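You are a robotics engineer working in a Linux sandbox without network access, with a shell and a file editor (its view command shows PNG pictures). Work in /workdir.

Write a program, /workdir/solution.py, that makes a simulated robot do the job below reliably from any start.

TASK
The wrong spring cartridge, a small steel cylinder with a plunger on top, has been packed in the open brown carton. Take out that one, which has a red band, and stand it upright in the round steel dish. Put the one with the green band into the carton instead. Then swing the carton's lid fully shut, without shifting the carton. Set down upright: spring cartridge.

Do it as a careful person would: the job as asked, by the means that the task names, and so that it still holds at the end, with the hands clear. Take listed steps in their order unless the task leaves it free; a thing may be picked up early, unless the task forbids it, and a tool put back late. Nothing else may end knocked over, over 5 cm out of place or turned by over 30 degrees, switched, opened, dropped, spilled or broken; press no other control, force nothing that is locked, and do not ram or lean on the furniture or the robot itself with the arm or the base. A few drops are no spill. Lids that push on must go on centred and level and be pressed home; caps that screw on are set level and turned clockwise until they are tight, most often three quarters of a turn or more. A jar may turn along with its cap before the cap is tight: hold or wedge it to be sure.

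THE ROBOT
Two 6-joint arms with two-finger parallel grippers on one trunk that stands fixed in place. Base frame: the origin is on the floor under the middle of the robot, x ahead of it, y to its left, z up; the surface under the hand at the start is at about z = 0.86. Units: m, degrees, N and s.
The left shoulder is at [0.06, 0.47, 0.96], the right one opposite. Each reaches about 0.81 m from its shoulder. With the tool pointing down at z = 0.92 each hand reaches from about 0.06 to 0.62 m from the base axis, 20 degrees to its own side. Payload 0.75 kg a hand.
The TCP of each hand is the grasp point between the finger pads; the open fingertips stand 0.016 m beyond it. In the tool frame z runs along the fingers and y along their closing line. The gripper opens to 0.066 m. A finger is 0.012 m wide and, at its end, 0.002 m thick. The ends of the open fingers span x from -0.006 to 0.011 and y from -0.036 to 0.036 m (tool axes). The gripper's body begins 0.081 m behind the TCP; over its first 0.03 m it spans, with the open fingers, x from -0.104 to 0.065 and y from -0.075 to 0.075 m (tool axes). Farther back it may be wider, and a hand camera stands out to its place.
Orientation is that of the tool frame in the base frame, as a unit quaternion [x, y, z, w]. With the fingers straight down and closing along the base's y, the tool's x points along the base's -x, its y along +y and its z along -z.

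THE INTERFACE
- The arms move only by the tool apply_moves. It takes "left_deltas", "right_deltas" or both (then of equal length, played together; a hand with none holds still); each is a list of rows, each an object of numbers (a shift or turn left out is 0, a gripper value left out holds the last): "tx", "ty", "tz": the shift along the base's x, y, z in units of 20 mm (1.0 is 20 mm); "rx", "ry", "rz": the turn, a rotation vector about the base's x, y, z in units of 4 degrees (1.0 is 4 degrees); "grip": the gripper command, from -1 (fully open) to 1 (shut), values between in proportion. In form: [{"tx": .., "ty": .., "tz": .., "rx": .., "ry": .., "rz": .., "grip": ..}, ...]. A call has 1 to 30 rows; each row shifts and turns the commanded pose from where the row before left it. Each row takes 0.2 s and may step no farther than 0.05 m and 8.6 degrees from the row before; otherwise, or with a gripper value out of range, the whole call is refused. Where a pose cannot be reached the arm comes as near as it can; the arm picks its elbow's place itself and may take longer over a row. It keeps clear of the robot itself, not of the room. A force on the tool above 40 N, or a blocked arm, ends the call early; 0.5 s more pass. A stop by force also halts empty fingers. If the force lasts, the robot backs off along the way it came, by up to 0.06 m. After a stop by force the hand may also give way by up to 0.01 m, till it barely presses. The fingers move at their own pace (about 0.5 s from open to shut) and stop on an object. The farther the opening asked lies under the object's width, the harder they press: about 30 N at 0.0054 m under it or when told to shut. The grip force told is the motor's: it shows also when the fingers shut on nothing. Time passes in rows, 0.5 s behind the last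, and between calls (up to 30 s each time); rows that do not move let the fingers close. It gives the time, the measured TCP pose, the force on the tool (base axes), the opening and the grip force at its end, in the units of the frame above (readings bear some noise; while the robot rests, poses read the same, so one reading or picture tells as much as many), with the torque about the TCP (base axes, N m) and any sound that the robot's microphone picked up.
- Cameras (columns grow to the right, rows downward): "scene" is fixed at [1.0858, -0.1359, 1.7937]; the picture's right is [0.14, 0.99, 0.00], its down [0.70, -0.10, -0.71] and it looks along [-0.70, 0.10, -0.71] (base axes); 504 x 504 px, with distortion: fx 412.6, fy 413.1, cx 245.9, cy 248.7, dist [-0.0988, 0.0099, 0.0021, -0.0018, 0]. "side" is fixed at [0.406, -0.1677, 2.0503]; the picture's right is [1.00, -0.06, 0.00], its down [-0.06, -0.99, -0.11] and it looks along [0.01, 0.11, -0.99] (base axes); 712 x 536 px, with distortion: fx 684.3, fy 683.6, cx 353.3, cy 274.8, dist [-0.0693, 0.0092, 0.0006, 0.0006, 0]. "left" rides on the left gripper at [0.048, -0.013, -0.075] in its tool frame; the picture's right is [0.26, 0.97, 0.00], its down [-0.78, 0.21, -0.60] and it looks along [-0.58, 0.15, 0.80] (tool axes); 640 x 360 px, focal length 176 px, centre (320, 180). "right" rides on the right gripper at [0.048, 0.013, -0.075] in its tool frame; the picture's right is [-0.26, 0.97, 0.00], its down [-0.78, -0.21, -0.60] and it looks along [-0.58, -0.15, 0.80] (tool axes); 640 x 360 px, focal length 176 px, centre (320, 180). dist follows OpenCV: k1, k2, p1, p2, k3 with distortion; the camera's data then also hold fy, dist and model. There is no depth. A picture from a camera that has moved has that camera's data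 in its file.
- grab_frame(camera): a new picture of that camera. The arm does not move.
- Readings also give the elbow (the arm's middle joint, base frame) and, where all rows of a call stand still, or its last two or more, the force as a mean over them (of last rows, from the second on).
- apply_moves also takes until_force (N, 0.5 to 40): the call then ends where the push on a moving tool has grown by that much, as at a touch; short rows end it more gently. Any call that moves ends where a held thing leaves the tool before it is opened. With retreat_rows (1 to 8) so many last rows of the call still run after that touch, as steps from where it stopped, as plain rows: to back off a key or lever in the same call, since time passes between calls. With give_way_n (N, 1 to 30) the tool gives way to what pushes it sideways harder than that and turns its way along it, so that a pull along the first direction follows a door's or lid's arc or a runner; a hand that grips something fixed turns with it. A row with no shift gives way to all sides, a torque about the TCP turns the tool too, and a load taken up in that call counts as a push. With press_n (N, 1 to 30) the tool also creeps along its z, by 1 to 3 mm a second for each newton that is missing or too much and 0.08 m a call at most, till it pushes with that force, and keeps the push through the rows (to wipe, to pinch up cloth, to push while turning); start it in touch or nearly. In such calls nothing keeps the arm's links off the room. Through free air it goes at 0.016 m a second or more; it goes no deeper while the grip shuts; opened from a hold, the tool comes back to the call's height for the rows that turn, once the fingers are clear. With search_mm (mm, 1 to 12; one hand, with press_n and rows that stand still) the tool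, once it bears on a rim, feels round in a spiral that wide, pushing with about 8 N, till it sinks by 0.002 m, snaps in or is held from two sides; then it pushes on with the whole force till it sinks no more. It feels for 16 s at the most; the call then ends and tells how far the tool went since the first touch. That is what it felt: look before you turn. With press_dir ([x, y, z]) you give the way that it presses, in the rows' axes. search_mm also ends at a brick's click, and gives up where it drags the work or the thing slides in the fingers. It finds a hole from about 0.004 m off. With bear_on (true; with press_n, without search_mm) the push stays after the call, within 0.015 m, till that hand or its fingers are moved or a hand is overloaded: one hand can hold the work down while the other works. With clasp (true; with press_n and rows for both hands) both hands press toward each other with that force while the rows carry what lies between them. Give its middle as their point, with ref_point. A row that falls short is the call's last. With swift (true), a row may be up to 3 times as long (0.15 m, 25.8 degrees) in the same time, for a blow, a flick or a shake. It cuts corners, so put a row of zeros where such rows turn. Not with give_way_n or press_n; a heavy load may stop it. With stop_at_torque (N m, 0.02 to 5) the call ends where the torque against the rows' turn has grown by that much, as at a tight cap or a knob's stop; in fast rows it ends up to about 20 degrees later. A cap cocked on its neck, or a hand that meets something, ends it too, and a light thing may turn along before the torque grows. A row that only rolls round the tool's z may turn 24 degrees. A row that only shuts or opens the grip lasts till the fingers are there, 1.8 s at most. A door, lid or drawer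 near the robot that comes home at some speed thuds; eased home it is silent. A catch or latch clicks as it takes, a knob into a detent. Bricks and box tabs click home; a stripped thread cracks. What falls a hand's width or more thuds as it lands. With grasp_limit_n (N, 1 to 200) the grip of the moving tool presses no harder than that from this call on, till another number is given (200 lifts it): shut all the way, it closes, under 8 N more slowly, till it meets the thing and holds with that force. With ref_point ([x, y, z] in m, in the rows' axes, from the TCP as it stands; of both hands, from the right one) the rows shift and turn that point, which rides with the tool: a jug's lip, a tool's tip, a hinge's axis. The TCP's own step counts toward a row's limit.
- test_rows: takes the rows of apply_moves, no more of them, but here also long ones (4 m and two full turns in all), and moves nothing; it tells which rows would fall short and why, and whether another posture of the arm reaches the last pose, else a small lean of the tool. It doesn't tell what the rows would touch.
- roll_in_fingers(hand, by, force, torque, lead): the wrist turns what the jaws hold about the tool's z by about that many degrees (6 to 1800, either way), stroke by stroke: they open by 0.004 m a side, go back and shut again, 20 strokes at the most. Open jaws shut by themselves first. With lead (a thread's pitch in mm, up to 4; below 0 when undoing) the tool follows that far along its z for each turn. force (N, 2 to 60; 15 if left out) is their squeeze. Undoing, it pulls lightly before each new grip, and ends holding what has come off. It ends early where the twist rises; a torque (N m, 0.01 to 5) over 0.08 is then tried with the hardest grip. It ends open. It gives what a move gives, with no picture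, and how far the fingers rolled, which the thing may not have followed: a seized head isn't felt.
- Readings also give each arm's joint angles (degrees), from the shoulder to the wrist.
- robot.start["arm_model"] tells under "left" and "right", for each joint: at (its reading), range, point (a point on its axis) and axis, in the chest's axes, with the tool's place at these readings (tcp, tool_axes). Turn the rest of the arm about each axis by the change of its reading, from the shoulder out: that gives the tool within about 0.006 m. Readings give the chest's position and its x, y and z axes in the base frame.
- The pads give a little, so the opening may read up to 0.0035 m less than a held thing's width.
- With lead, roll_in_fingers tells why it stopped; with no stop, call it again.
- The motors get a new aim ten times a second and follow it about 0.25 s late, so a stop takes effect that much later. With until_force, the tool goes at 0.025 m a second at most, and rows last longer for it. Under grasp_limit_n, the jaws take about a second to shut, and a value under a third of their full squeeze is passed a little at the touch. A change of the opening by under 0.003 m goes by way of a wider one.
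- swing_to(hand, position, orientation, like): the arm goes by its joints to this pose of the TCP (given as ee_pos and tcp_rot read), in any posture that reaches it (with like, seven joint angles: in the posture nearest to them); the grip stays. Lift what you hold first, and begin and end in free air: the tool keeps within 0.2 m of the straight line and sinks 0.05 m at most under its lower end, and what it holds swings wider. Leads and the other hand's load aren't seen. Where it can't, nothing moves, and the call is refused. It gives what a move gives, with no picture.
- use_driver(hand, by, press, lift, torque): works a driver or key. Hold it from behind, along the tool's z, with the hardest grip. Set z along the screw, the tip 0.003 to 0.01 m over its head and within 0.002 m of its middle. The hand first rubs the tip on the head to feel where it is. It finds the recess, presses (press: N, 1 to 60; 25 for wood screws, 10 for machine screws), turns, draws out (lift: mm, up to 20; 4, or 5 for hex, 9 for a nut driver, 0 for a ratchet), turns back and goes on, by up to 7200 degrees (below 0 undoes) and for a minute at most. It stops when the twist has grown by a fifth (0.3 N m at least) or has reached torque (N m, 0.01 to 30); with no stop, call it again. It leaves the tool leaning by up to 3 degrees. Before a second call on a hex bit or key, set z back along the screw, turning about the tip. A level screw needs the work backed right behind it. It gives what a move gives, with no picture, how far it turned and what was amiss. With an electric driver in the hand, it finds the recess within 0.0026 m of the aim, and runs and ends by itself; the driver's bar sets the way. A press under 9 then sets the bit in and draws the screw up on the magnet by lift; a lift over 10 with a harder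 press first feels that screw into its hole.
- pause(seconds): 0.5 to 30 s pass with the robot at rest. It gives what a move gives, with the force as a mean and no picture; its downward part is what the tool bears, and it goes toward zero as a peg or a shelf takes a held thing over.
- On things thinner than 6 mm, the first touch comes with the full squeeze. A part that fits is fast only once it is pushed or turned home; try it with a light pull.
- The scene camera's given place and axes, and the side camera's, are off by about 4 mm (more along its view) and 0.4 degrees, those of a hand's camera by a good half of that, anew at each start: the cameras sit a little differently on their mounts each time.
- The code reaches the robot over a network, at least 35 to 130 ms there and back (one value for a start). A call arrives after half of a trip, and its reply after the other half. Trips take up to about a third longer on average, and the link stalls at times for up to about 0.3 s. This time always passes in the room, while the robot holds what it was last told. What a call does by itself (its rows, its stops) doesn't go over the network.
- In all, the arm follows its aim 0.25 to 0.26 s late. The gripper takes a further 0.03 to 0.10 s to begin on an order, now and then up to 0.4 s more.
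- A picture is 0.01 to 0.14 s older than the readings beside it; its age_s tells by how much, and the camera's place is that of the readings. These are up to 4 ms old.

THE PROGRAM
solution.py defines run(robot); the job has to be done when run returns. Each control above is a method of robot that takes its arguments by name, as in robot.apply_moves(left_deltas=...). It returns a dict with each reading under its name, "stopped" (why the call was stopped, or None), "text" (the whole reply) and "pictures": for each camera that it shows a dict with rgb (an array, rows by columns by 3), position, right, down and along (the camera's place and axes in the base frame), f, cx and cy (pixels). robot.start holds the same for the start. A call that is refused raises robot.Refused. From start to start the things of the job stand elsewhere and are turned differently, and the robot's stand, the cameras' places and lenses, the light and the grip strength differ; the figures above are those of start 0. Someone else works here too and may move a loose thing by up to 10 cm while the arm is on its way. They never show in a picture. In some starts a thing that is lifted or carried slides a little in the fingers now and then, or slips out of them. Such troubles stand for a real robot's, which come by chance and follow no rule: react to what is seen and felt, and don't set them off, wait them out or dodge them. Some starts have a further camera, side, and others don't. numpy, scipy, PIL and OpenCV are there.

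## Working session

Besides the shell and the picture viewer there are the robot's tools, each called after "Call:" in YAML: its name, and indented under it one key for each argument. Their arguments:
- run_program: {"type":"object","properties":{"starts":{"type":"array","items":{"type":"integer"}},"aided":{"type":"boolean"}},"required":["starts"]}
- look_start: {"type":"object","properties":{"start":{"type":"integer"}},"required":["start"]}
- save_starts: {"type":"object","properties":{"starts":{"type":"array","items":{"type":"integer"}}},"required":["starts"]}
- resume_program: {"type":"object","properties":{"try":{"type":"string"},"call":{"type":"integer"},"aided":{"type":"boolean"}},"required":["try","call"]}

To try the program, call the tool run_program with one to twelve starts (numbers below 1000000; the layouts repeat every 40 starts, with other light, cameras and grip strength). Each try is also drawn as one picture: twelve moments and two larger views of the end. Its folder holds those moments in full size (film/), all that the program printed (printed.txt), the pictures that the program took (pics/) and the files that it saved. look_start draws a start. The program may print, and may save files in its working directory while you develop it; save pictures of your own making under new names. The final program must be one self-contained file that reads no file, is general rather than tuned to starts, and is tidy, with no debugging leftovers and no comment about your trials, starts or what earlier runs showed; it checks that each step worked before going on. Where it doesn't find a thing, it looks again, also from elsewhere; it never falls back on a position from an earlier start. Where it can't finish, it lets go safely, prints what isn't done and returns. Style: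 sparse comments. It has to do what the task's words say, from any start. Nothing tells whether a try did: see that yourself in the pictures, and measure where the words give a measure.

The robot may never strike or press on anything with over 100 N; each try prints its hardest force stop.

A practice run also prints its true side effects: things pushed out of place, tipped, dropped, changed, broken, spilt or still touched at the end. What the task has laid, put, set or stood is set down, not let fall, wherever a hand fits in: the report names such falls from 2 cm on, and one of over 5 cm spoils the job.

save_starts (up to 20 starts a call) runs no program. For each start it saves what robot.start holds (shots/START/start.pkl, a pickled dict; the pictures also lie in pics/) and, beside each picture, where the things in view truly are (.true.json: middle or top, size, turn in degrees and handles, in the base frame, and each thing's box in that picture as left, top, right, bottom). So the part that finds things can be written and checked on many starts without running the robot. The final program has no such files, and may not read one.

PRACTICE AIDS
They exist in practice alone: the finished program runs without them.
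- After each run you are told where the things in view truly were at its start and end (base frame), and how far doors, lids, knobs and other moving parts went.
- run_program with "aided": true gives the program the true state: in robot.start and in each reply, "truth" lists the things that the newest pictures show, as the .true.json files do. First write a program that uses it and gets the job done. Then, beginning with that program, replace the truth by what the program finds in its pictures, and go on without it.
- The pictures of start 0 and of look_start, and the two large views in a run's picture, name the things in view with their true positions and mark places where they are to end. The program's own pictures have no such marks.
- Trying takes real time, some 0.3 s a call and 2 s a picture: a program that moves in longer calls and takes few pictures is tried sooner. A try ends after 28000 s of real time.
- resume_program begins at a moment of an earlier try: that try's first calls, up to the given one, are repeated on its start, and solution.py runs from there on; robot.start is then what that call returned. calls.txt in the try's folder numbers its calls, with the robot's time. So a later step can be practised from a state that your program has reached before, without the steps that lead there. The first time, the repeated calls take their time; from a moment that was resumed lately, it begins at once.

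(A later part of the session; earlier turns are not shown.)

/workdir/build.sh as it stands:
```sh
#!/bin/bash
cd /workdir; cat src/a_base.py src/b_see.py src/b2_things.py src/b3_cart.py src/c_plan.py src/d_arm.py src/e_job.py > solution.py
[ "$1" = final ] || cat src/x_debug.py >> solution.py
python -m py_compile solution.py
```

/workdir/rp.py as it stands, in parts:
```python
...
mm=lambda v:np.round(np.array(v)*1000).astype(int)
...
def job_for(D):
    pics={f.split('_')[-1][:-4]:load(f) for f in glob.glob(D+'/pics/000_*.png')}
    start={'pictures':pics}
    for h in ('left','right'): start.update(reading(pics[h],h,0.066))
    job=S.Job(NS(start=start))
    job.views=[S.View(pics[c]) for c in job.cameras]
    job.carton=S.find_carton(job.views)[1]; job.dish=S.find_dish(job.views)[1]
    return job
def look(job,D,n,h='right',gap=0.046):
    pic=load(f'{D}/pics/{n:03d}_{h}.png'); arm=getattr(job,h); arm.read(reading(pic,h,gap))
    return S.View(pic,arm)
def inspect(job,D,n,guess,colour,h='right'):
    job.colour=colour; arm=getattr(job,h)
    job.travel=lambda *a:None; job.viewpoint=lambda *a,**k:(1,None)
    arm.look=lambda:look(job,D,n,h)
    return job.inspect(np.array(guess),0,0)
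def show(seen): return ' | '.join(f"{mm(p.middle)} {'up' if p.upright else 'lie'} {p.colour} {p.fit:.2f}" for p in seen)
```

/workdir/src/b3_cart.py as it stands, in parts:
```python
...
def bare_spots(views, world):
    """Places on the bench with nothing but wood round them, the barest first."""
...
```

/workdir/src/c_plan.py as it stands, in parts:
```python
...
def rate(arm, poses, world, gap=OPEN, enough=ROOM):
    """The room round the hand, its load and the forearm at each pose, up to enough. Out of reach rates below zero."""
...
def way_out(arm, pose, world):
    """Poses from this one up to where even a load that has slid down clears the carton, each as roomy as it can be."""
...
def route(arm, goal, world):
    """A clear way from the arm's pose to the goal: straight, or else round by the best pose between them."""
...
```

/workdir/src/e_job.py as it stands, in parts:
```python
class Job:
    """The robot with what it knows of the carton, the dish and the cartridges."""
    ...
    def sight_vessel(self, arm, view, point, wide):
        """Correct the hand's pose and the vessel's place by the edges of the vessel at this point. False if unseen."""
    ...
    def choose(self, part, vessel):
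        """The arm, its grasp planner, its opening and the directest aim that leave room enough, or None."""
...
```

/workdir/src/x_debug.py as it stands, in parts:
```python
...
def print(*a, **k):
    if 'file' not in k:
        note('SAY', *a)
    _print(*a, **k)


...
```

View /workdir/v/b.png

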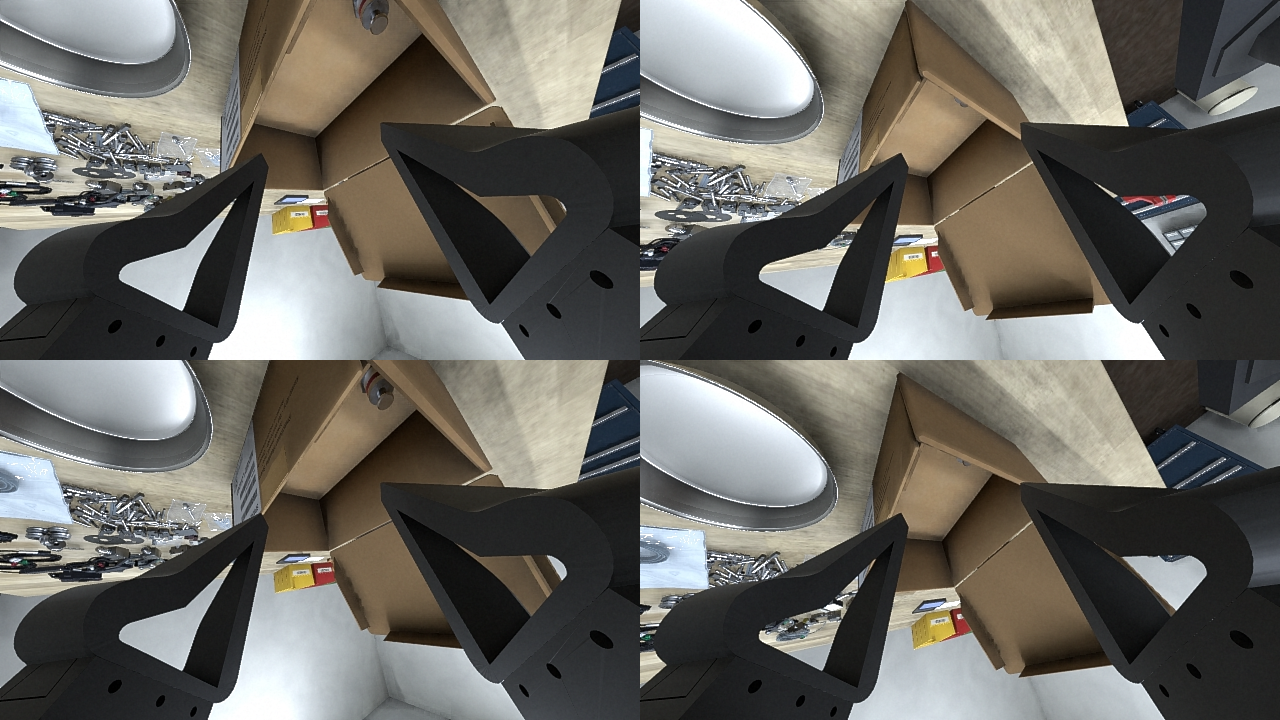

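```bash
cd /workdir && cat > t_725c.py <<'E'
from rp import *
D='runs/063_start725'
job=job_for(D)
job.bare=S.bare_spots(job.views,job)
c0=job.carton.copy()
job.parts={'green':NS(middle=np.array([.357,-.235,.876]),axis=S.UP,upright=True)}
pt=lambda p:f'{mm(p[:3])}{p[3:].round().astype(int)}'
home=job.left.reading
for n,wide in ((22,True),(27,False),(31,False)):
    v=look(job,D,n,'left'); print(job.sight_vessel(job.left,v,np.array([.55,.05,.88]),wide), job.carton, mm(job.left.shift), R.from_matrix(job.left.twist).as_rotvec(degrees=True))
job.left.reading=home
gp=S.Job.grasp_pose
def g(self,arm,part,hold,sf,anyw,op):
    r=gp(self,arm,part,hold,sf,anyw,op); print('  grasp',arm.hand,hold,anyw,mm(r[0]),pt(r[1])); return r
S.Job.grasp_pose=g
for n in (49,71,125):
    job.carton=c0.copy()
    seen=inspect(job,D,n,[.547,.051,.879],'red'); print(show(seen),job.carton)
    job.parts['red']=seen[0]
    c=job.choose(job.parts['red'],'dish'); print(c and (c[0].hand,c[2],c[3]))
    if not c: continue
    arm,plan=c[0],c[1]
    p=plan()[1]; w=S.way_out(arm,p,job)
    print([ (pt(q),int(mm(r))) for q,r in zip(w,S.rate(arm,w,job))][::3], pt(w[-1]))
    try:
        r=S.route(arm,w[-1],job); print(len(r), mm(S.rate(arm,r,job)))
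    except Exception as e: print(e)
E
python t_725c.py
```

```text
True [ 5.55395078e-01  5.25512306e-02 -2.49839323e-01  1.10000000e+02] [0 0 2] [-2.88208489  0.18743169  1.96789532]
True [ 5.55622242e-01  5.28577692e-02 -2.49839323e-01  1.10000000e+02] [ 0  0 -2] [-3.2386104  -0.77602617  2.09812588]
True [ 5.53654774e-01  4.99126385e-02 -2.49839323e-01  1.10000000e+02] [ 0  0 -2] [-4.13141109 -0.52909572  1.8241418 ]
 [ 5.48315470e-01  4.30785340e-02 -2.49839323e-01  1.10000000e+02]Traceback (most recent call last):
  File "/workdir/t_725c.py", line 19, in <module>
    job.parts['red']=seen[0]
                     ~~~~^^^
IndexError: list index out of range
```

```bash
cd /workdir && ./build.sh
```

```text
(no output)
```

Call:
run_program:
  starts: [725,727]
  aided: true

```text
start 725: the program ran to its end; ended at 1086 s after 794 calls; force stops 1, the hardest at 40 N; side effects: none; picture: runs/064_start725/film.png
truly, at the start (base frame, m): spring cartridge middle [0.55, 0.051, 0.876], turned -90.0 degrees; dish top [0.553, -0.142, 0.874], turned -77.0 degrees; spring cartridge middle [0.357, -0.235, 0.873], turned -18.0 degrees; parts carton middle [0.55, 0.05, 0.916], turned 0.0 degrees; carton lid middle [0.55, 0.161, 1.054], turned to 110.1 degrees (shut 0.0, open 175.0); cartridge plunger middle [0.357, -0.235, 0.892], slid to -0.0 (shut 0.0, open 0.009); carton tuck flap middle [0.55, 0.177, 1.128], turned to -4.0 degrees (shut -4.0, open 35.0); lifting lever middle [0.679, 0.321, 1.044], turned to 0.0 degrees (shut 0.0, open 30.0); gauge zero key middle [0.679, 0.385, 0.985], slid to -0.0 (shut 0.0, open 0.002); gauge spindle middle [0.689, 0.385, 0.998], slid to -0.0 (shut 0.0, open 0.03)
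truly, at the end (base frame, m): spring cartridge middle [0.576, -0.145, 0.887], turned -4.0 degrees; dish top [0.553, -0.142, 0.874], turned -77.0 degrees; spring cartridge middle [0.565, 0.046, 0.876], turned 147.0 degrees; parts carton middle [0.553, 0.049, 0.916], turned 1.0 degrees; carton lid middle [0.553, 0.048, 0.972], turned to -0.0 degrees (shut 0.0, open 175.0); lifting lever middle [0.679, 0.321, 1.044], turned to 0.0 degrees (shut 0.0, open 30.0); gauge zero key middle [0.679, 0.385, 0.985], slid to -0.0 (shut 0.0, open 0.002); gauge spindle middle [0.689, 0.385, 0.998], slid to -0.0 (shut 0.0, open 0.03)
truly, parts that move: carton lid turns from 0 (shut) to 175 (open) degrees: 110.1 at the start, -0 to 112.8 on the way, -0 at the end; cartridge plunger slides from 0 (shut) to 9 (open) mm: -0 at the start, -0 to 8.2 on the way, -0 at the end; carton tuck flap turns from -4 (shut) to 35 (open) degrees: -4 at the start, -4 to 0.4 on the way, -0.6 at the end; lifting lever turns from 0 (shut) to 30 (open) degrees: 0 at the start, 0 to 0 on the way, 0 at the end; gauge zero key slides from 0 (shut) to 2 (open) mm: -0 at the start, -0 to -0 on the way, -0 at the end; gauge spindle slides from 0 (shut) to 30 (open) mm: -0 at the start, -0 to -0 on the way, -0 at the end; sample key slides from 0 (shut) to 2 (open) mm: -0 at the start, -0 to -0 on the way, -0 at the end; tare key slides from 0 (shut) to 2 (open) mm: -0 at the start, -0 to -0 on the way, -0 at the end
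Trying again: the cartridge slipped out of the fingers.
Trying again: stopped in row 3 (right hand): the held thing left the tool; the commanded pose is now the measured one.
Trying again: the cartridge slipped out of the fingers.
Trying again: stopped in row 2 (right hand): the held thing left the tool; the commanded pose is now the measured one.
Trying again: the cartridge is out of sight.
Trying again: the cartridge slipped out of the fingers.
Trying again: stopped in row 1 (right hand): the force on the tool passed its limit at 40 N (the readings are from after the stop); the commanded pose is now the measured one.
Done.

start 727: the program ran to its end; ended at 531 s after 346 calls; force stops 0; side effects: none; picture: runs/064_start727/film.png
truly, at the start (base frame, m): spring cartridge middle [0.45, 0.051, 0.876], turned -90.0 degrees; dish top [0.453, -0.201, 0.874], turned 6.0 degrees; spring cartridge middle [0.315, -0.242, 0.873], turned 52.0 degrees; parts carton middle [0.45, 0.05, 0.916], turned 0.0 degrees; carton lid middle [0.45, 0.161, 1.054], turned to 110.1 degrees (shut 0.0, open 175.0); carton tuck flap middle [0.45, 0.177, 1.128], turned to -4.0 degrees (shut -4.0, open 35.0); lifting lever middle [0.579, 0.321, 1.044], turned to 0.0 degrees (shut 0.0, open 30.0); gauge zero key middle [0.579, 0.385, 0.985], slid to -0.0 (shut 0.0, open 0.002); gauge spindle middle [0.589, 0.385, 0.998], slid to -0.0 (shut 0.0, open 0.03); cartridge plunger middle [0.315, -0.242, 0.892], slid to -0.0 (shut 0.0, open 0.009); height gauge middle [0.615, 0.385, 0.967], turned -90.0 degrees; steel parts dish middle [0.453, -0.201, 0.881], turned 6.0 degrees; counting scale middle [0.61, 0.57, 0.886], turned -90.0 degrees; tester power switch middle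 [0.528, 0.72, 0.895], turned to -35.0 degrees (shut -35.0, open 35.0); bagged timing belt middle [0.627, -0.458, 0.865], turned 6.0 degrees
truly, at the end (base frame, m): spring cartridge middle [0.449, -0.2, 0.887], turned -75.0 degrees; dish top [0.453, -0.201, 0.874], turned 6.0 degrees; parts carton middle [0.446, 0.014, 0.916], turned 6.0 degrees; carton lid middle [0.446, 0.013, 0.972], turned to -0.0 degrees (shut 0.0, open 175.0); lifting lever middle [0.579, 0.321, 1.044], turned to 0.0 degrees (shut 0.0, open 30.0); gauge spindle middle [0.589, 0.385, 0.998], slid to -0.0 (shut 0.0, open 0.03); cartridge plunger middle [0.449, -0.2, 0.906], slid to -0.0 (shut 0.0, open 0.009); steel parts dish middle [0.453, -0.201, 0.881], turned 6.0 degrees; height gauge middle [0.615, 0.385, 0.967], turned -90.0 degrees; counting scale middle [0.61, 0.57, 0.886], turned -90.0 degrees; bagged timing belt middle [0.627, -0.458, 0.865], turned 6.0 degrees; tester power switch middle [0.528, 0.72, 0.895], turned to -35.0 degrees (shut -35.0, open 35.0); bagged timing belt middle [0.62, -0.33, 0.865], turned 16.0 degrees
truly, parts that move: carton lid turns from 0 (shut) to 175 (open) degrees: 110.1 at the start, -0 to 175 on the way, -0 at the end; carton tuck flap turns from -4 (shut) to 35 (open) degrees: -4 at the start, -4 to -0.6 on the way, -0.6 at the end; lifting lever turns from 0 (shut) to 30 (open) degrees: 0 at the start, 0 to 0 on the way, 0 at the end; gauge zero key slides from 0 (shut) to 2 (open) mm: -0 at the start, -0 to -0 on the way, -0 at the end; gauge spindle slides from 0 (shut) to 30 (open) mm: -0 at the start, -0 to -0 on the way, -0 at the end; cartridge plunger slides from 0 (shut) to 9 (open) mm: -0 at the start, -0 to -0 on the way, -0 at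 the end; tester power switch turns from -35 (shut) to 35 (open) degrees: -35 at the start, -35 to -35 on the way, -35 at the end; bagged adjusting bolt top turns from 0 (shut) to 70 (open) degrees: 0.3 at the start, 0.3 to 0.3 on the way, 0.3 at the end
Trying again: the cartridge is out of sight.
Trying again: the cartridge is out of sight.
Done.
```

```bash
cd /workdir && ./build.sh final; ls runs | tail -3; grep -v "^ *[0-9.]* *\(hand\|cart\|spots\)" runs/064_start725/trace.txt | cut -c1-190 | sed -n 20,110p
```

```text
063_start729
064_start725
064_start727
  20.5    grasp right 0.0 -40 [549  40 891][ 70  34 -20]
  20.5    grasp left 0.0 -7 [548  43 891][-2 40  1]
  20.5    grasp right 0.017 -32 [550  40 908][ 63  36 -16]
  20.5    grasp left 0.017 -2 [550  42 909][-45  23  15]
  20.5    grasp right 0.0 -40 [549  40 891][ 70  34 -20]
  20.5    grasp left 0.0 -7 [548  43 891][-2 40  1]
  20.5    grasp right 0.017 -32 [550  40 908][ 63  36 -16]
  20.5    grasp left 0.017 -2 [550  42 909][-45  23  15]
  20.5    grasp left 0.017 -2 [550  42 909][-45  23  15]
  20.5 choose ('l', 'head', 'stand', np.int64(-2))
  20.5 BEGIN pick
  35.1 grip 0.046 0.046 [ 300  470 1159]
  35.1    grasp left 0.017 -2 [550  42 909][-45  23  15]
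  35.1    way [550  42 909][-45  23  15] [ 540   53 1029][-55  29  17] [10 15 20 20 20 20 20 20 20]
  36.6    route right [ 300 -470 1158][0 0 0] 18 20
  41.0    route left [ 540   53 1029][-55  29  17] 23 20
  47.5 #5 call 17 left {'parts': [([550, 51, 876], 0), ([357, -235, 873], 0)], 'dish': [553, -142], 'carton': [550, 50, 0.0], 'lid': 110.1}
  47.5    at [ 541   52 1028] want [ 540   53 1029][-55  29  17] dz 0 E [0. 0. 0.] gap 0.046
  47.5    grasp left 0.017 1 [554  55 909][-44  23  14]
  47.5    way [554  55 909][-44  23  14] [ 536   71 1029][-49  26  14] [12 16 20 20 20 20 20 20 20]
  47.5    route left [ 536   71 1029][-49  26  14] 2 20
  54.0 #6 call 23 left {'parts': [([550, 51, 876], 0), ([357, -235, 873], 0)], 'dish': [553, -142], 'carton': [550, 50, 0.0], 'lid': 110.1}
  54.0    at [540  67 996] want [541  67 999][-44  26  14] dz 1 E [-2.  -0.1  2. ] gap 0.046
  58.0 #7 call 27 left {'parts': [([550, 51, 876], 0), ([357, -235, 873], 0)], 'dish': [553, -142], 'carton': [550, 50, 0.0], 'lid': 110.1}
  58.0    at [547  57 954] want [548  57 954][-44  26  14] dz 0 E [-2.  -0.1  2.1] gap 0.046
  62.3 #8 call 31 left {'parts': [([550, 51, 876], 0), ([357, -235, 873], 0)], 'dish': [553, -142], 'carton': [550, 50, 0.0], 'lid': 110.1}
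  62.3    at [550  51 909] want [550  52 909][-44  23  14] dz -1 E [-3.2 -1.   2.4] gap 0.046
  64.7 grip 0 0.0128 [550  50 911]
  64.7 BEGIN put
  64.7    drop stand 16 [373 -63 908][-48  23   0]
  64.7    drop stand 16 [373 -63 908][-48  23   0]
  64.7    way [373 -63 908][-48  23   0] [ 347  -34 1058][-48  23   0] [20 20 20 20 20 20 20 20 20 20 20]
  64.7    way [550  51 909][-44  23  14] [ 525   69 1059][-49  29  14] [ 7 14 19 20 20 20 20 20 20 20 20]
  80.2    route left [ 347  -34 1058][-48  23   0] 8 20
  84.4 #9 call 49 left {'parts': [([343, -43, 1022], 7), ([357, -235, 873], 0)], 'dish': [553, -142], 'carton': [550, 50, 0.0], 'lid': 110.2}
  84.4    at [ 348  -35 1055] want [ 347  -34 1058][-48  23   0] dz 0 E [-2.5 -0.7  1.7] gap 0.0129
  84.4    drop stand 16 [374 -64 908][-47  23   0]
  84.4    way [374 -64 908][-47  23   0] [ 346  -33 1058][-47  23   0] [20 20 20 20 20 20 20 20 20 20 20]
  84.4    route left [ 346  -33 1058][-47  23   0] 2 20
  90.4 #10 call 55 left {'parts': [([360, -62, 962], 7), ([357, -235, 873], 0)], 'dish': [553, -142], 'carton': [550, 50, 0.0], 'lid': 110.2}
  90.4    at [363 -56 995] want [366 -55 998][-47  23   0] dz 0 E [-2.5 -0.7  1.7] gap 0.0129
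  91.8 #11 call 57 left {'parts': [([369, -68, 915], 4), ([357, -235, 873], 0)], 'dish': [553, -142], 'carton': [550, 50, 0.0], 'lid': 110.2}
  91.8    at [372 -63 949] want [374 -64 953][-47  23   0] dz 0 E [-2.5 -0.7  1.7] gap 0.0128
  93.9 #12 call 60 left {'parts': [([372, -69, 889], 5), ([357, -235, 873], 0)], 'dish': [553, -142], 'carton': [550, 50, 0.0], 'lid': 110.2}
  93.9    at [374 -64 922] want [374 -64 923][-47  23   0] dz 0 E [-2.5 -0.7  1.7] gap 0.0128
 100.1 touch -1 load ([12, 0, 30], 23)
 101.5 grip 0.046 0.0458 [374 -67 907]
 101.5    way [374 -64 918][-47  23   0] [ 360  -49 1023][-47  23   0] [20 20 20 20 20 20 20 20]
 105.9 #13 call 72 left {'parts': [([376, -70, 873], 0), ([357, -235, 873], 0)], 'dish': [553, -142], 'carton': [550, 50, 0.0], 'lid': 110.2}
 105.9    at [375 -64 929] want [374 -64 933][-47  23   0] dz 0 E [-2.5 -0.7  1.7] gap 0.0458
 105.9 BEGIN survey
 105.9    way [374 -64 933][-47  23   0] [ 360  -49 1023][-47  23   0] [20 20 20 20 20 20 20]
 109.8    route left [ 300  470 1158][0 0 0] 19 20
 114.2 #14 call 76 scene {'parts': [([376, -70, 873], 0), ([357, -235, 873], 0)], 'dish': [553, -142], 'carton': [550, 50, 0.0], 'lid': 110.2}
 114.2 #15 call 77 side {'parts': [([376, -70, 873], 0), ([357, -235, 873], 0)], 'dish': [553, -142], 'carton': [550, 50, 0.0], 'lid': 110.2}
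 114.2 dish [ 551 -142] 0.84
 114.2    route right [ 323 -134 1023][52 32  0] 14 20
 119.7 #16 call 79 right {'parts': [([376, -70, 873], 0), ([357, -235, 873], 0)], 'dish': [553, -142], 'carton': [550, 50, 0.0], 'lid': 110.2}
 119.7    at [ 322 -135 1025] want [ 323 -134 1023][52 32  0] dz -1 E [-1.6 -2.9 -0.4] gap 0.066
 119.7 found red [379 -77 876] [ 0.  0. 10.] 0.69
 119.7    grasp right 0.0 20 [379 -78 889][51 12  0]
 119.7    grasp right 0.0 20 [379 -78 889][51 12  0]
 119.7 choose ('r', 'body', 'dish', np.int64(20))
 119.7 BEGIN pick
 123.1 grip 0.046 0.046 [ 322 -134 1024]
 123.1    grasp right 0.0 20 [379 -78 889][51 12  0]
 123.1    way [379 -78 889][51 12  0] [ 379  -78 1024][51 12  0] [20 20 20 20 20 20 20 20 20 20]
 123.1    route right [ 379  -78 1024][51 12  0] 4 20
 125.1 #17 call 82 right {'parts': [([376, -70, 873], 0), ([357, -235, 873], 0)], 'dish': [553, -142], 'carton': [550, 50, 0.0], 'lid': 110.2}
 125.1    at [ 376  -78 1018] want [ 379  -78 1024][51 12  0] dz -1 E [-1.6 -3.  -0.4] gap 0.046
 125.1    grasp right 0.0 20 [375 -75 889][51 12  0]
 125.1    way [375 -75 889][51 12  0] [ 375  -75 1024][51 12  0] [20 20 20 20 20 20 20 20 20 20]
 125.1    route right [ 375  -75 1024][51 12  0] 2 20
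 129.3 #18 call 85 right {'parts': [([376, -70, 873], 0), ([357, -235, 873], 0)], 'dish': [553, -142], 'carton': [550, 50, 0.0], 'lid': 110.2}
 129.3    at [375 -75 978] want [375 -75 979][51 12  0] dz -1 E [-1.6 -3.  -0.4] gap 0.046
 130.9 #19 call 87 right {'parts': [([376, -70, 873], 0), ([357, -235, 873], 0)], 'dish': [553, -142], 'carton': [550, 50, 0.0], 'lid': 110.2}
 130.9    at [374 -77 933] want [375 -75 934][51 12  0] dz -2 E [-1.6 -3.  -0.4] gap 0.046
 133.5 #20 call 90 right {'parts': [([376, -70, 873], 0), ([357, -235, 873], 0)], 'dish': [553, -142], 'carton': [550, 50, 0.0], 'lid': 110.2}
 133.5    at [375 -75 888] want [376 -75 889][51 12  0] dz -2 E [-1.6 -3.  -0.4] gap 0.046
 135.2 grip 0 0.0215 [375 -75 887]
 135.2 BEGIN put
 135.2    drop dish 20 [ 550 -143  901][41 12  0]
 135.2    drop dish 20 [ 550 -143  901][41 12  0]
 135.2    way [ 550 -143  901][41 12  0] [ 516 -172 1051][41 12  0] [20 20 20 20 20 20 20 20 20 20 20]
 135.2    way [376 -76 889][51 12  0] [ 442  -87 1054][51 12  0] [20 20 20 20 20 20 20 20 20 20 20 20]
 138.1 SAY Trying again: the cartridge slipped out of the fingers.
 138.1 BEGIN survey
 138.1    way [401 -76 934][51 12  0] [ 401  -76 1024][51 12  0] [20 20 20 20 20 20 20]
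 139.1    !! stopped in row 3 (right hand): the held thing left the tool; the commanded pose is now the measured one []
 139.1 SAY Trying again: stopped in row 3 (right hand): the held thing left the tool; the commanded pose is now the measured one.
 139.1 BEGIN survey
```

```bash
cd /workdir && grep "SAY\|BEGIN\|choose\|found\|!!\|call\|lidseen\|touch\|grip" runs/064_start727/trace.txt | sed "s/'parts': //; s/'dish': [^]]*], //; s/np.int64//" | cut -c1-170 | head -120
```

```text
   0.0 BEGIN survey
   0.0 #0 call 1 scene {[([450, 51, 876], 0), ([315, -242, 873], 0)], 'carton': [450, 50, 0.0], 'lid': 110.1}
   0.0 #1 call 2 side {[([450, 51, 876], 0), ([315, -242, 873], 0)], 'carton': [450, 50, 0.0], 'lid': 110.1}
   8.1 #2 call 5 right {[([450, 51, 876], 0), ([315, -242, 873], 0)], 'carton': [450, 50, 0.0], 'lid': 110.1}
  14.0 #3 call 7 right {[([450, 51, 876], 0), ([315, -242, 873], 0)], 'carton': [450, 50, 0.0], 'lid': 110.1}
  14.0 found green [ 319 -248  876] [ 0.  0. 10.] 0.61
  19.1 #4 call 10 right {[([450, 51, 876], 0), ([315, -242, 873], 0)], 'carton': [450, 50, 0.0], 'lid': 110.1}
  19.1 found red [451  54 879] [ 0.  0. 10.] 0.61
  19.1 choose ('r', 'body', 'dish', (4))
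  19.1 BEGIN pick
  23.0 grip 0.046 0.0459 [ 401  -14 1031]
  25.9 #5 call 14 right {[([450, 51, 876], 0), ([315, -242, 873], 0)], 'carton': [450, 50, 0.0], 'lid': 110.1}
  33.3 #6 call 20 right {[([450, 51, 876], 0), ([315, -242, 873], 0)], 'carton': [450, 50, 0.0], 'lid': 110.1}
  37.8 #7 call 24 right {[([435, -5, 876], 0), ([315, -242, 873], 0)], 'carton': [450, 50, 0.0], 'lid': 110.1}
  37.8 SAY Trying again: the cartridge is out of sight.
  37.8 BEGIN survey
  50.0 #8 call 31 scene {[([435, -5, 876], 0), ([315, -242, 873], 0)], 'carton': [450, 50, 0.0], 'lid': 110.1}
  50.0 #9 call 32 side {[([435, -5, 876], 0), ([315, -242, 873], 0)], 'carton': [450, 50, 0.0], 'lid': 110.1}
  57.4 #10 call 35 right {[([435, -5, 876], 0), ([315, -242, 873], 0)], 'carton': [450, 50, 0.0], 'lid': 110.1}
  62.4 #11 call 37 right {[([435, -5, 876], 0), ([315, -242, 873], 0)], 'carton': [450, 50, 0.0], 'lid': 110.1}
  68.3 #12 call 40 right {[([435, -5, 876], 0), ([315, -242, 873], 0)], 'carton': [450, 50, 0.0], 'lid': 110.1}
  68.3 found red [439  -6 880] [ 0.  0. 10.] 0.65
  68.3 choose ('l', 'head', 'stand', (-3))
  68.3 BEGIN pick
  82.0 grip 0.046 0.0459 [ 300  470 1158]
  93.7 #13 call 45 left {[([435, -5, 876], 0), ([315, -242, 873], 0)], 'carton': [450, 50, 0.0], 'lid': 110.1}
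  98.1 #14 call 49 left {[([435, -5, 876], 0), ([315, -242, 873], 0)], 'carton': [450, 50, 0.0], 'lid': 110.1}
 104.9 #15 call 55 left {[([435, -5, 876], 0), ([315, -242, 873], 0)], 'carton': [450, 50, 0.0], 'lid': 110.1}
 114.3 #16 call 64 left {[([435, -5, 876], 0), ([315, -242, 873], 0)], 'carton': [450, 50, 0.0], 'lid': 110.1}
 114.3 SAY Trying again: the cartridge is out of sight.
 114.3 BEGIN survey
 134.6 #17 call 77 scene {[([435, -5, 876], 0), ([315, -242, 873], 0)], 'carton': [450, 50, 0.0], 'lid': 110.1}
 134.6 #18 call 78 side {[([435, -5, 876], 0), ([315, -242, 873], 0)], 'carton': [450, 50, 0.0], 'lid': 110.1}
 141.7 #19 call 81 right {[([435, -5, 876], 0), ([315, -242, 873], 0)], 'carton': [450, 50, 0.0], 'lid': 110.1}
 141.7 found red [438  -2 880] [ 0.  0. 10.] 0.67
 141.7 choose ('l', 'body', 'stand', (-10))
 141.7 BEGIN pick
 156.0 grip 0.046 0.0459 [ 299  471 1159]
 166.2 #20 call 85 left {[([435, -5, 876], 0), ([315, -242, 873], 0)], 'carton': [450, 50, 0.0], 'lid': 110.1}
 174.4 #21 call 89 left {[([435, -5, 876], 0), ([315, -242, 873], 0)], 'carton': [450, 50, 0.0], 'lid': 110.1}
 182.0 #22 call 96 left {[([435, -7, 876], 0), ([315, -242, 873], 0)], 'carton': [449, 48, 1.0], 'lid': 120.4}
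 193.6 #23 call 107 left {[([436, -15, 877], 2), ([315, -242, 873], 0)], 'carton': [449, 39, 3.0], 'lid': 134.7}
 202.5 #24 call 116 left {[([436, -17, 878], 4), ([315, -242, 873], 0)], 'carton': [448, 35, 3.0], 'lid': 136.0}
 211.6 #25 call 125 left {[([435, -20, 881], 10), ([315, -242, 873], 0)], 'carton': [448, 27, 3.0], 'lid': 136.4}
 213.9 grip 0 0.0211 [432 -16 893]
 213.9 BEGIN put
 232.4 #26 call 141 left {[([280, -62, 1039], 5), ([315, -242, 873], 0)], 'carton': [446, 29, 6.0], 'lid': 175.0}
 239.4 #27 call 147 left {[([295, -83, 971], 6), ([315, -242, 873], 0)], 'carton': [446, 29, 6.0], 'lid': 175.0}
 246.0 #28 call 153 left {[([269, -85, 931], 5), ([315, -242, 873], 0)], 'carton': [446, 29, 6.0], 'lid': 175.0}
 250.0 #29 call 157 left {[([271, -84, 893], 6), ([315, -242, 873], 0)], 'carton': [446, 29, 6.0], 'lid': 175.0}
 258.7 touch -6 load ([0, 1, 17], 21)
 260.1 grip 0.046 0.0462 [268 -81 881]
 260.1 BEGIN survey
 272.4 #30 call 173 scene {[([271, -85, 873], 0), ([315, -242, 873], 0)], 'carton': [446, 29, 6.0], 'lid': 175.0}
 272.4 #31 call 174 side {[([271, -85, 873], 0), ([315, -242, 873], 0)], 'carton': [446, 29, 6.0], 'lid': 175.0}
 279.3 #32 call 177 right {[([271, -85, 873], 0), ([315, -242, 873], 0)], 'carton': [446, 29, 6.0], 'lid': 175.0}
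 279.3 found red [279 -81 876] [ 0.  0. 10.] 0.63
 279.3 choose ('r', 'body', 'dish', (20))
 279.3 BEGIN pick
 283.5 grip 0.046 0.0459 [ 225 -158 1020]
 286.8 #33 call 181 right {[([271, -85, 873], 0), ([315, -242, 873], 0)], 'carton': [446, 29, 6.0], 'lid': 175.0}
 291.7 #34 call 185 right {[([271, -85, 873], 0), ([315, -242, 873], 0)], 'carton': [446, 29, 6.0], 'lid': 175.0}
 293.4 #35 call 187 right {[([271, -85, 873], 0), ([315, -242, 873], 0)], 'carton': [446, 29, 6.0], 'lid': 175.0}
 296.1 #36 call 190 right {[([271, -85, 873], 0), ([315, -242, 873], 0)], 'carton': [446, 29, 6.0], 'lid': 175.0}
 297.9 grip 0 0.0218 [274 -82 890]
 297.9 BEGIN put
 319.2 #37 call 208 right {[([444, -207, 1039], 2), ([315, -242, 873], 0)], 'carton': [446, 29, 6.0], 'lid': 175.0}
 324.7 #38 call 213 right {[([449, -201, 977], 2), ([315, -242, 873], 0)], 'carton': [446, 29, 6.0], 'lid': 175.0}
 326.6 #39 call 215 right {[([450, -200, 932], 1), ([315, -242, 873], 0)], 'carton': [446, 29, 6.0], 'lid': 175.0}
 328.5 #40 call 217 right {[([448, -200, 901], 1), ([315, -242, 873], 0)], 'carton': [446, 29, 6.0], 'lid': 175.0}
 335.7 touch -2 load ([1, -2, 15], 5)
 337.1 grip 0.046 0.0455 [ 449 -199  900]
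 337.1 BEGIN survey
 344.1 #41 call 228 scene {[([449, -200, 887], 0), ([315, -242, 873], 0)], 'carton': [446, 29, 6.0], 'lid': 175.0}
 344.1 #42 call 229 side {[([449, -200, 887], 0), ([315, -242, 873], 0)], 'carton': [446, 29, 6.0], 'lid': 175.0}
 349.2 #43 call 231 right {[([449, -200, 887], 0), ([315, -242, 873], 0)], 'carton': [446, 29, 6.0], 'lid': 175.0}
 349.2 found red [ 449 -200  890] [ 0.  0. 10.] 0.45
 349.2 BEGIN survey
 356.0 #44 call 233 scene {[([449, -200, 887], 0), ([315, -242, 873], 0)], 'carton': [446, 29, 6.0], 'lid': 175.0}
 356.0 #45 call 234 side {[([449, -200, 887], 0), ([315, -242, 873], 0)], 'carton': [446, 29, 6.0], 'lid': 175.0}
 360.6 #46 call 236 right {[([449, -200, 887], 0), ([315, -242, 873], 0)], 'carton': [446, 29, 6.0], 'lid': 175.0}
 360.6 found green [ 321 -243  876] [ 0.  0. 10.] 0.61
 360.6 choose ('r', 'body', 'carton', (11))
 360.6 BEGIN pick
 363.8 grip 0.046 0.0455 [ 251 -303 1021]
 366.9 #47 call 240 right {[([449, -200, 887], 0), ([315, -242, 873], 0)], 'carton': [446, 29, 6.0], 'lid': 175.0}
 370.5 #48 call 243 right {[([449, -200, 887], 0), ([315, -242, 873], 0)], 'carton': [446, 29, 6.0], 'lid': 175.0}
 372.2 #49 call 245 right {[([449, -200, 887], 0), ([315, -242, 873], 0)], 'carton': [446, 29, 6.0], 'lid': 175.0}
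 374.9 #50 call 248 right {[([449, -200, 887], 0), ([315, -242, 873], 0)], 'carton': [446, 29, 6.0], 'lid': 175.0}
 376.8 grip 0 0.0215 [ 315 -241  888]
 376.8 BEGIN put
 390.4 #51 call 259 right {[([449, -200, 887], 0), ([402, -1, 1044], 2)], 'carton': [446, 29, 6.0], 'lid': 175.0}
 398.3 #52 call 265 right {[([449, -200, 887], 0), ([430, 40, 961], 5)], 'carton': [446, 29, 6.0], 'lid': 175.0}
 402.7 #53 call 269 right {[([449, -200, 887], 0), ([439, 51, 924], 5)], 'carton': [446, 29, 6.0], 'lid': 175.0}
 406.0 #54 call 272 right {[([449, -200, 887], 0), ([443, 52, 886], 5)], 'carton': [446, 29, 6.0], 'lid': 175.0}
 415.0 touch -1 load ([2, -1, 12], 18)
 416.4 grip 0.046 0.0455 [442  54 886]
 416.4 BEGIN survey
 436.8 #55 call 296 scene {[([449, -200, 887], 0), ([444, 53, 876], 0)], 'carton': [444, 27, 6.0], 'lid': 175.0}
 436.8 #56 call 297 side {[([449, -200, 887], 0), ([444, 53, 876], 0)], 'carton': [444, 27, 6.0], 'lid': 175.0}
 443.9 #57 call 300 right {[([449, -200, 887], 0), ([444, 53, 876], 0)], 'carton': [444, 27, 6.0], 'lid': 175.0}
 443.9 found green [446  56 880] [ 0.  0. 10.] 0.59
 443.9 BEGIN survey
 449.8 #58 call 302 scene {[([449, -200, 887], 0), ([444, 53, 876], 0)], 'carton': [444, 27, 6.0], 'lid': 175.0}
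 449.8 #59 call 303 side {[([449, -200, 887], 0), ([444, 53, 876], 0)], 'carton': [444, 27, 6.0], 'lid': 175.0}
 455.1 #60 call 305 right {[([449, -200, 887], 0), ([444, 53, 876], 0)], 'carton': [444, 27, 6.0], 'lid': 175.0}
 455.1 found red [ 447 -200  890] [ 0.  0. 10.] 0.47
 455.1 BEGIN survey
 462.9 #61 call 307 scene {[([449, -200, 887], 0), ([444, 53, 876], 0)], 'carton': [444, 27, 6.0], 'lid': 175.0}
 462.9 #62 call 308 side {[([449, -200, 887], 0), ([444, 53, 876], 0)], 'carton': [444, 27, 6.0], 'lid': 175.0}
 462.9 BEGIN swing_lid
 466.0 grip 0 0.0 [ 304  467 1155]
 496.9 #63 call 319 scene {[([449, -200, 887], 0), ([447, 44, 876], 0)], 'carton': [448, 17, 6.0], 'lid': 3.8}
 496.9 #64 call 320 side {[([449, -200, 887], 0)], 'carton': [448, 17, 6.0], 'lid': 3.8}
 496.9 #65 call 321 right {[([449, -200, 887], 0)], 'carton': [448, 17, 6.0], 'lid': 3.8}
 496.9 lidseen 3.0 3.8 open 0.2
 496.9 BEGIN press_lid
 500.7 grip 0 0.0 [ 398 -140 1082]
 519.4 touch 7 load None
 525.4 #66 call 343 scene {[([449, -200, 887], 0)], 'carton': [446, 14, 6.0], 'lid': -0.0}
```

```bash
cd /workdir && grep "SAY\|choose\|found\|!!\|lidseen\|touch\|grip 0 " runs/064_start725/trace.txt | sed "s/np.int64//" | cut -c1-130 | head -90
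```

```text
  15.9 found green [ 360 -238  877] [ 0.  0. 10.] 0.69
  20.5 found red [555  43 879] [ 0.  0. 10.] 0.68
  20.5 choose ('l', 'head', 'stand', (-2))
  64.7 grip 0 0.0128 [550  50 911]
 100.1 touch -1 load ([12, 0, 30], 23)
 119.7 found red [379 -77 876] [ 0.  0. 10.] 0.69
 119.7 choose ('r', 'body', 'dish', (20))
 135.2 grip 0 0.0215 [375 -75 887]
 138.1 SAY Trying again: the cartridge slipped out of the fingers.
 139.1    !! stopped in row 3 (right hand): the held thing left the tool; the commanded pose is now the measured one []
 139.1 SAY Trying again: stopped in row 3 (right hand): the held thing left the tool; the commanded pose is now the measured one.
 150.9 found red [357 -66 871] [-10.  -2.  -1.] 0.67
 150.9 choose ('r', 'body', 'stand', (5))
 176.7 grip 0 0.0287 [358 -71 880]
 219.4 touch -2 load ([10, 1, 15], -49)
 241.6 found red [415 -99 877] [ 0.  0. 10.] 0.68
 241.6 choose ('r', 'body', 'dish', (20))
 267.0 grip 0 0.0214 [410 -96 888]
 277.4 SAY Trying again: the cartridge slipped out of the fingers.
 278.2    !! stopped in row 2 (right hand): the held thing left the tool; the commanded pose is now the measured one []
 278.2 SAY Trying again: stopped in row 2 (right hand): the held thing left the tool; the commanded pose is now the measured one.
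 289.3 found red [463 -65 876] [ 9.  4. -1.] 0.53
 289.3 choose ('r', 'body', 'lay', (2))
 329.0 grip 0 0.0251 [470 -72 879]
 366.3 touch -5 load ([-2, 1, 10], -131)
 383.5 found red [377 -61 872] [ 7. -7. -1.] 0.68
 383.5 choose ('r', 'body', 'dish', (-1))
 419.0 grip 0 0.0209 [389 -61 886]
 467.1 touch -2 load ([9, 0, 18], -38)
 484.7 found red [ 579 -149  890] [ 0.  0. 10.] 0.56
 494.3 found green [ 356 -237  876] [ 0.  0. 10.] 0.69
 494.3 choose ('r', 'body', 'stand', (16))
 508.5 SAY Trying again: the cartridge is out of sight.
 519.4 found green [ 404 -174  876] [ 0.  0. 10.] 0.58
 519.4 choose ('r', 'body', 'stand', (17))
 538.4 grip 0 0.0211 [ 406 -174  888]
 570.5 touch -1 load ([4, 1, 14], 1)
 593.3 found green [371 -48 876] [ 0.  0. 10.] 0.65
 593.3 choose ('l', 'body', 'carton', (-1))
 625.6 grip 0 0.0212 [371 -38 888]
 629.0    !! stopped in row 11 (left hand): the held thing left the tool; the commanded pose is now the measured one []
 629.0 SAY Trying again: the cartridge slipped out of the fingers.
 642.0 found green [415 -11 872] [ 3. 10. -1.] 0.53
 642.0 choose ('l', 'body', 'lay*', (-13))
 686.3 grip 0 0.0384 [418   3 880]
 688.7    !! None ['heard: click']
 725.4 touch -1 load ([4, 0, 6], 121)
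 745.4 found green [ 393 -117  871] [ 8.  6. -1.] 0.64
 745.4 choose ('r', 'body', 'lay', (20))
 772.9 grip 0 0.021 [ 394 -113  882]
 812.1 touch 4 load ([6, 0, 10], 102)
 826.0 found green [ 376 -188  872] [ 0. 10. -1.] 0.63
 826.0 choose ('r', 'body', 'stand', (8))
 850.3 grip 0 0.021 [ 374 -183  881]
 891.3 touch 9 load ([3, 1, 13], -47)
 892.2    !! stopped in row 1 (right hand): the force on the tool passed its limit at 40 N (the readings are from after the stop);
 892.2 SAY Trying again: stopped in row 1 (right hand): the force on the tool passed its limit at 40 N (the readings are from afte
 905.8 found green [364 -52 876] [ 0.  0. 10.] 0.7
 905.8 choose ('l', 'body', 'carton', (-2))
 929.0 grip 0 0.025 [362 -46 887]
 969.3 touch 6 load ([3, 0, 19], 68)
1004.0 found green [569  39 879] [ 0.  0. 10.] 0.76
1019.2 found red [ 578 -148  890] [ 0.  0. 10.] 0.6
1027.1 grip 0 0.0 [ 299  464 1159]
1055.0 lidseen 3.0 3.8 open 0.23
1058.2 grip 0 0.0 [ 498 -109 1074]
1075.6 touch -1 load None
1080.1 lidseen 0.0 -0.0 open 0.42
1085.9 SAY Done.
```

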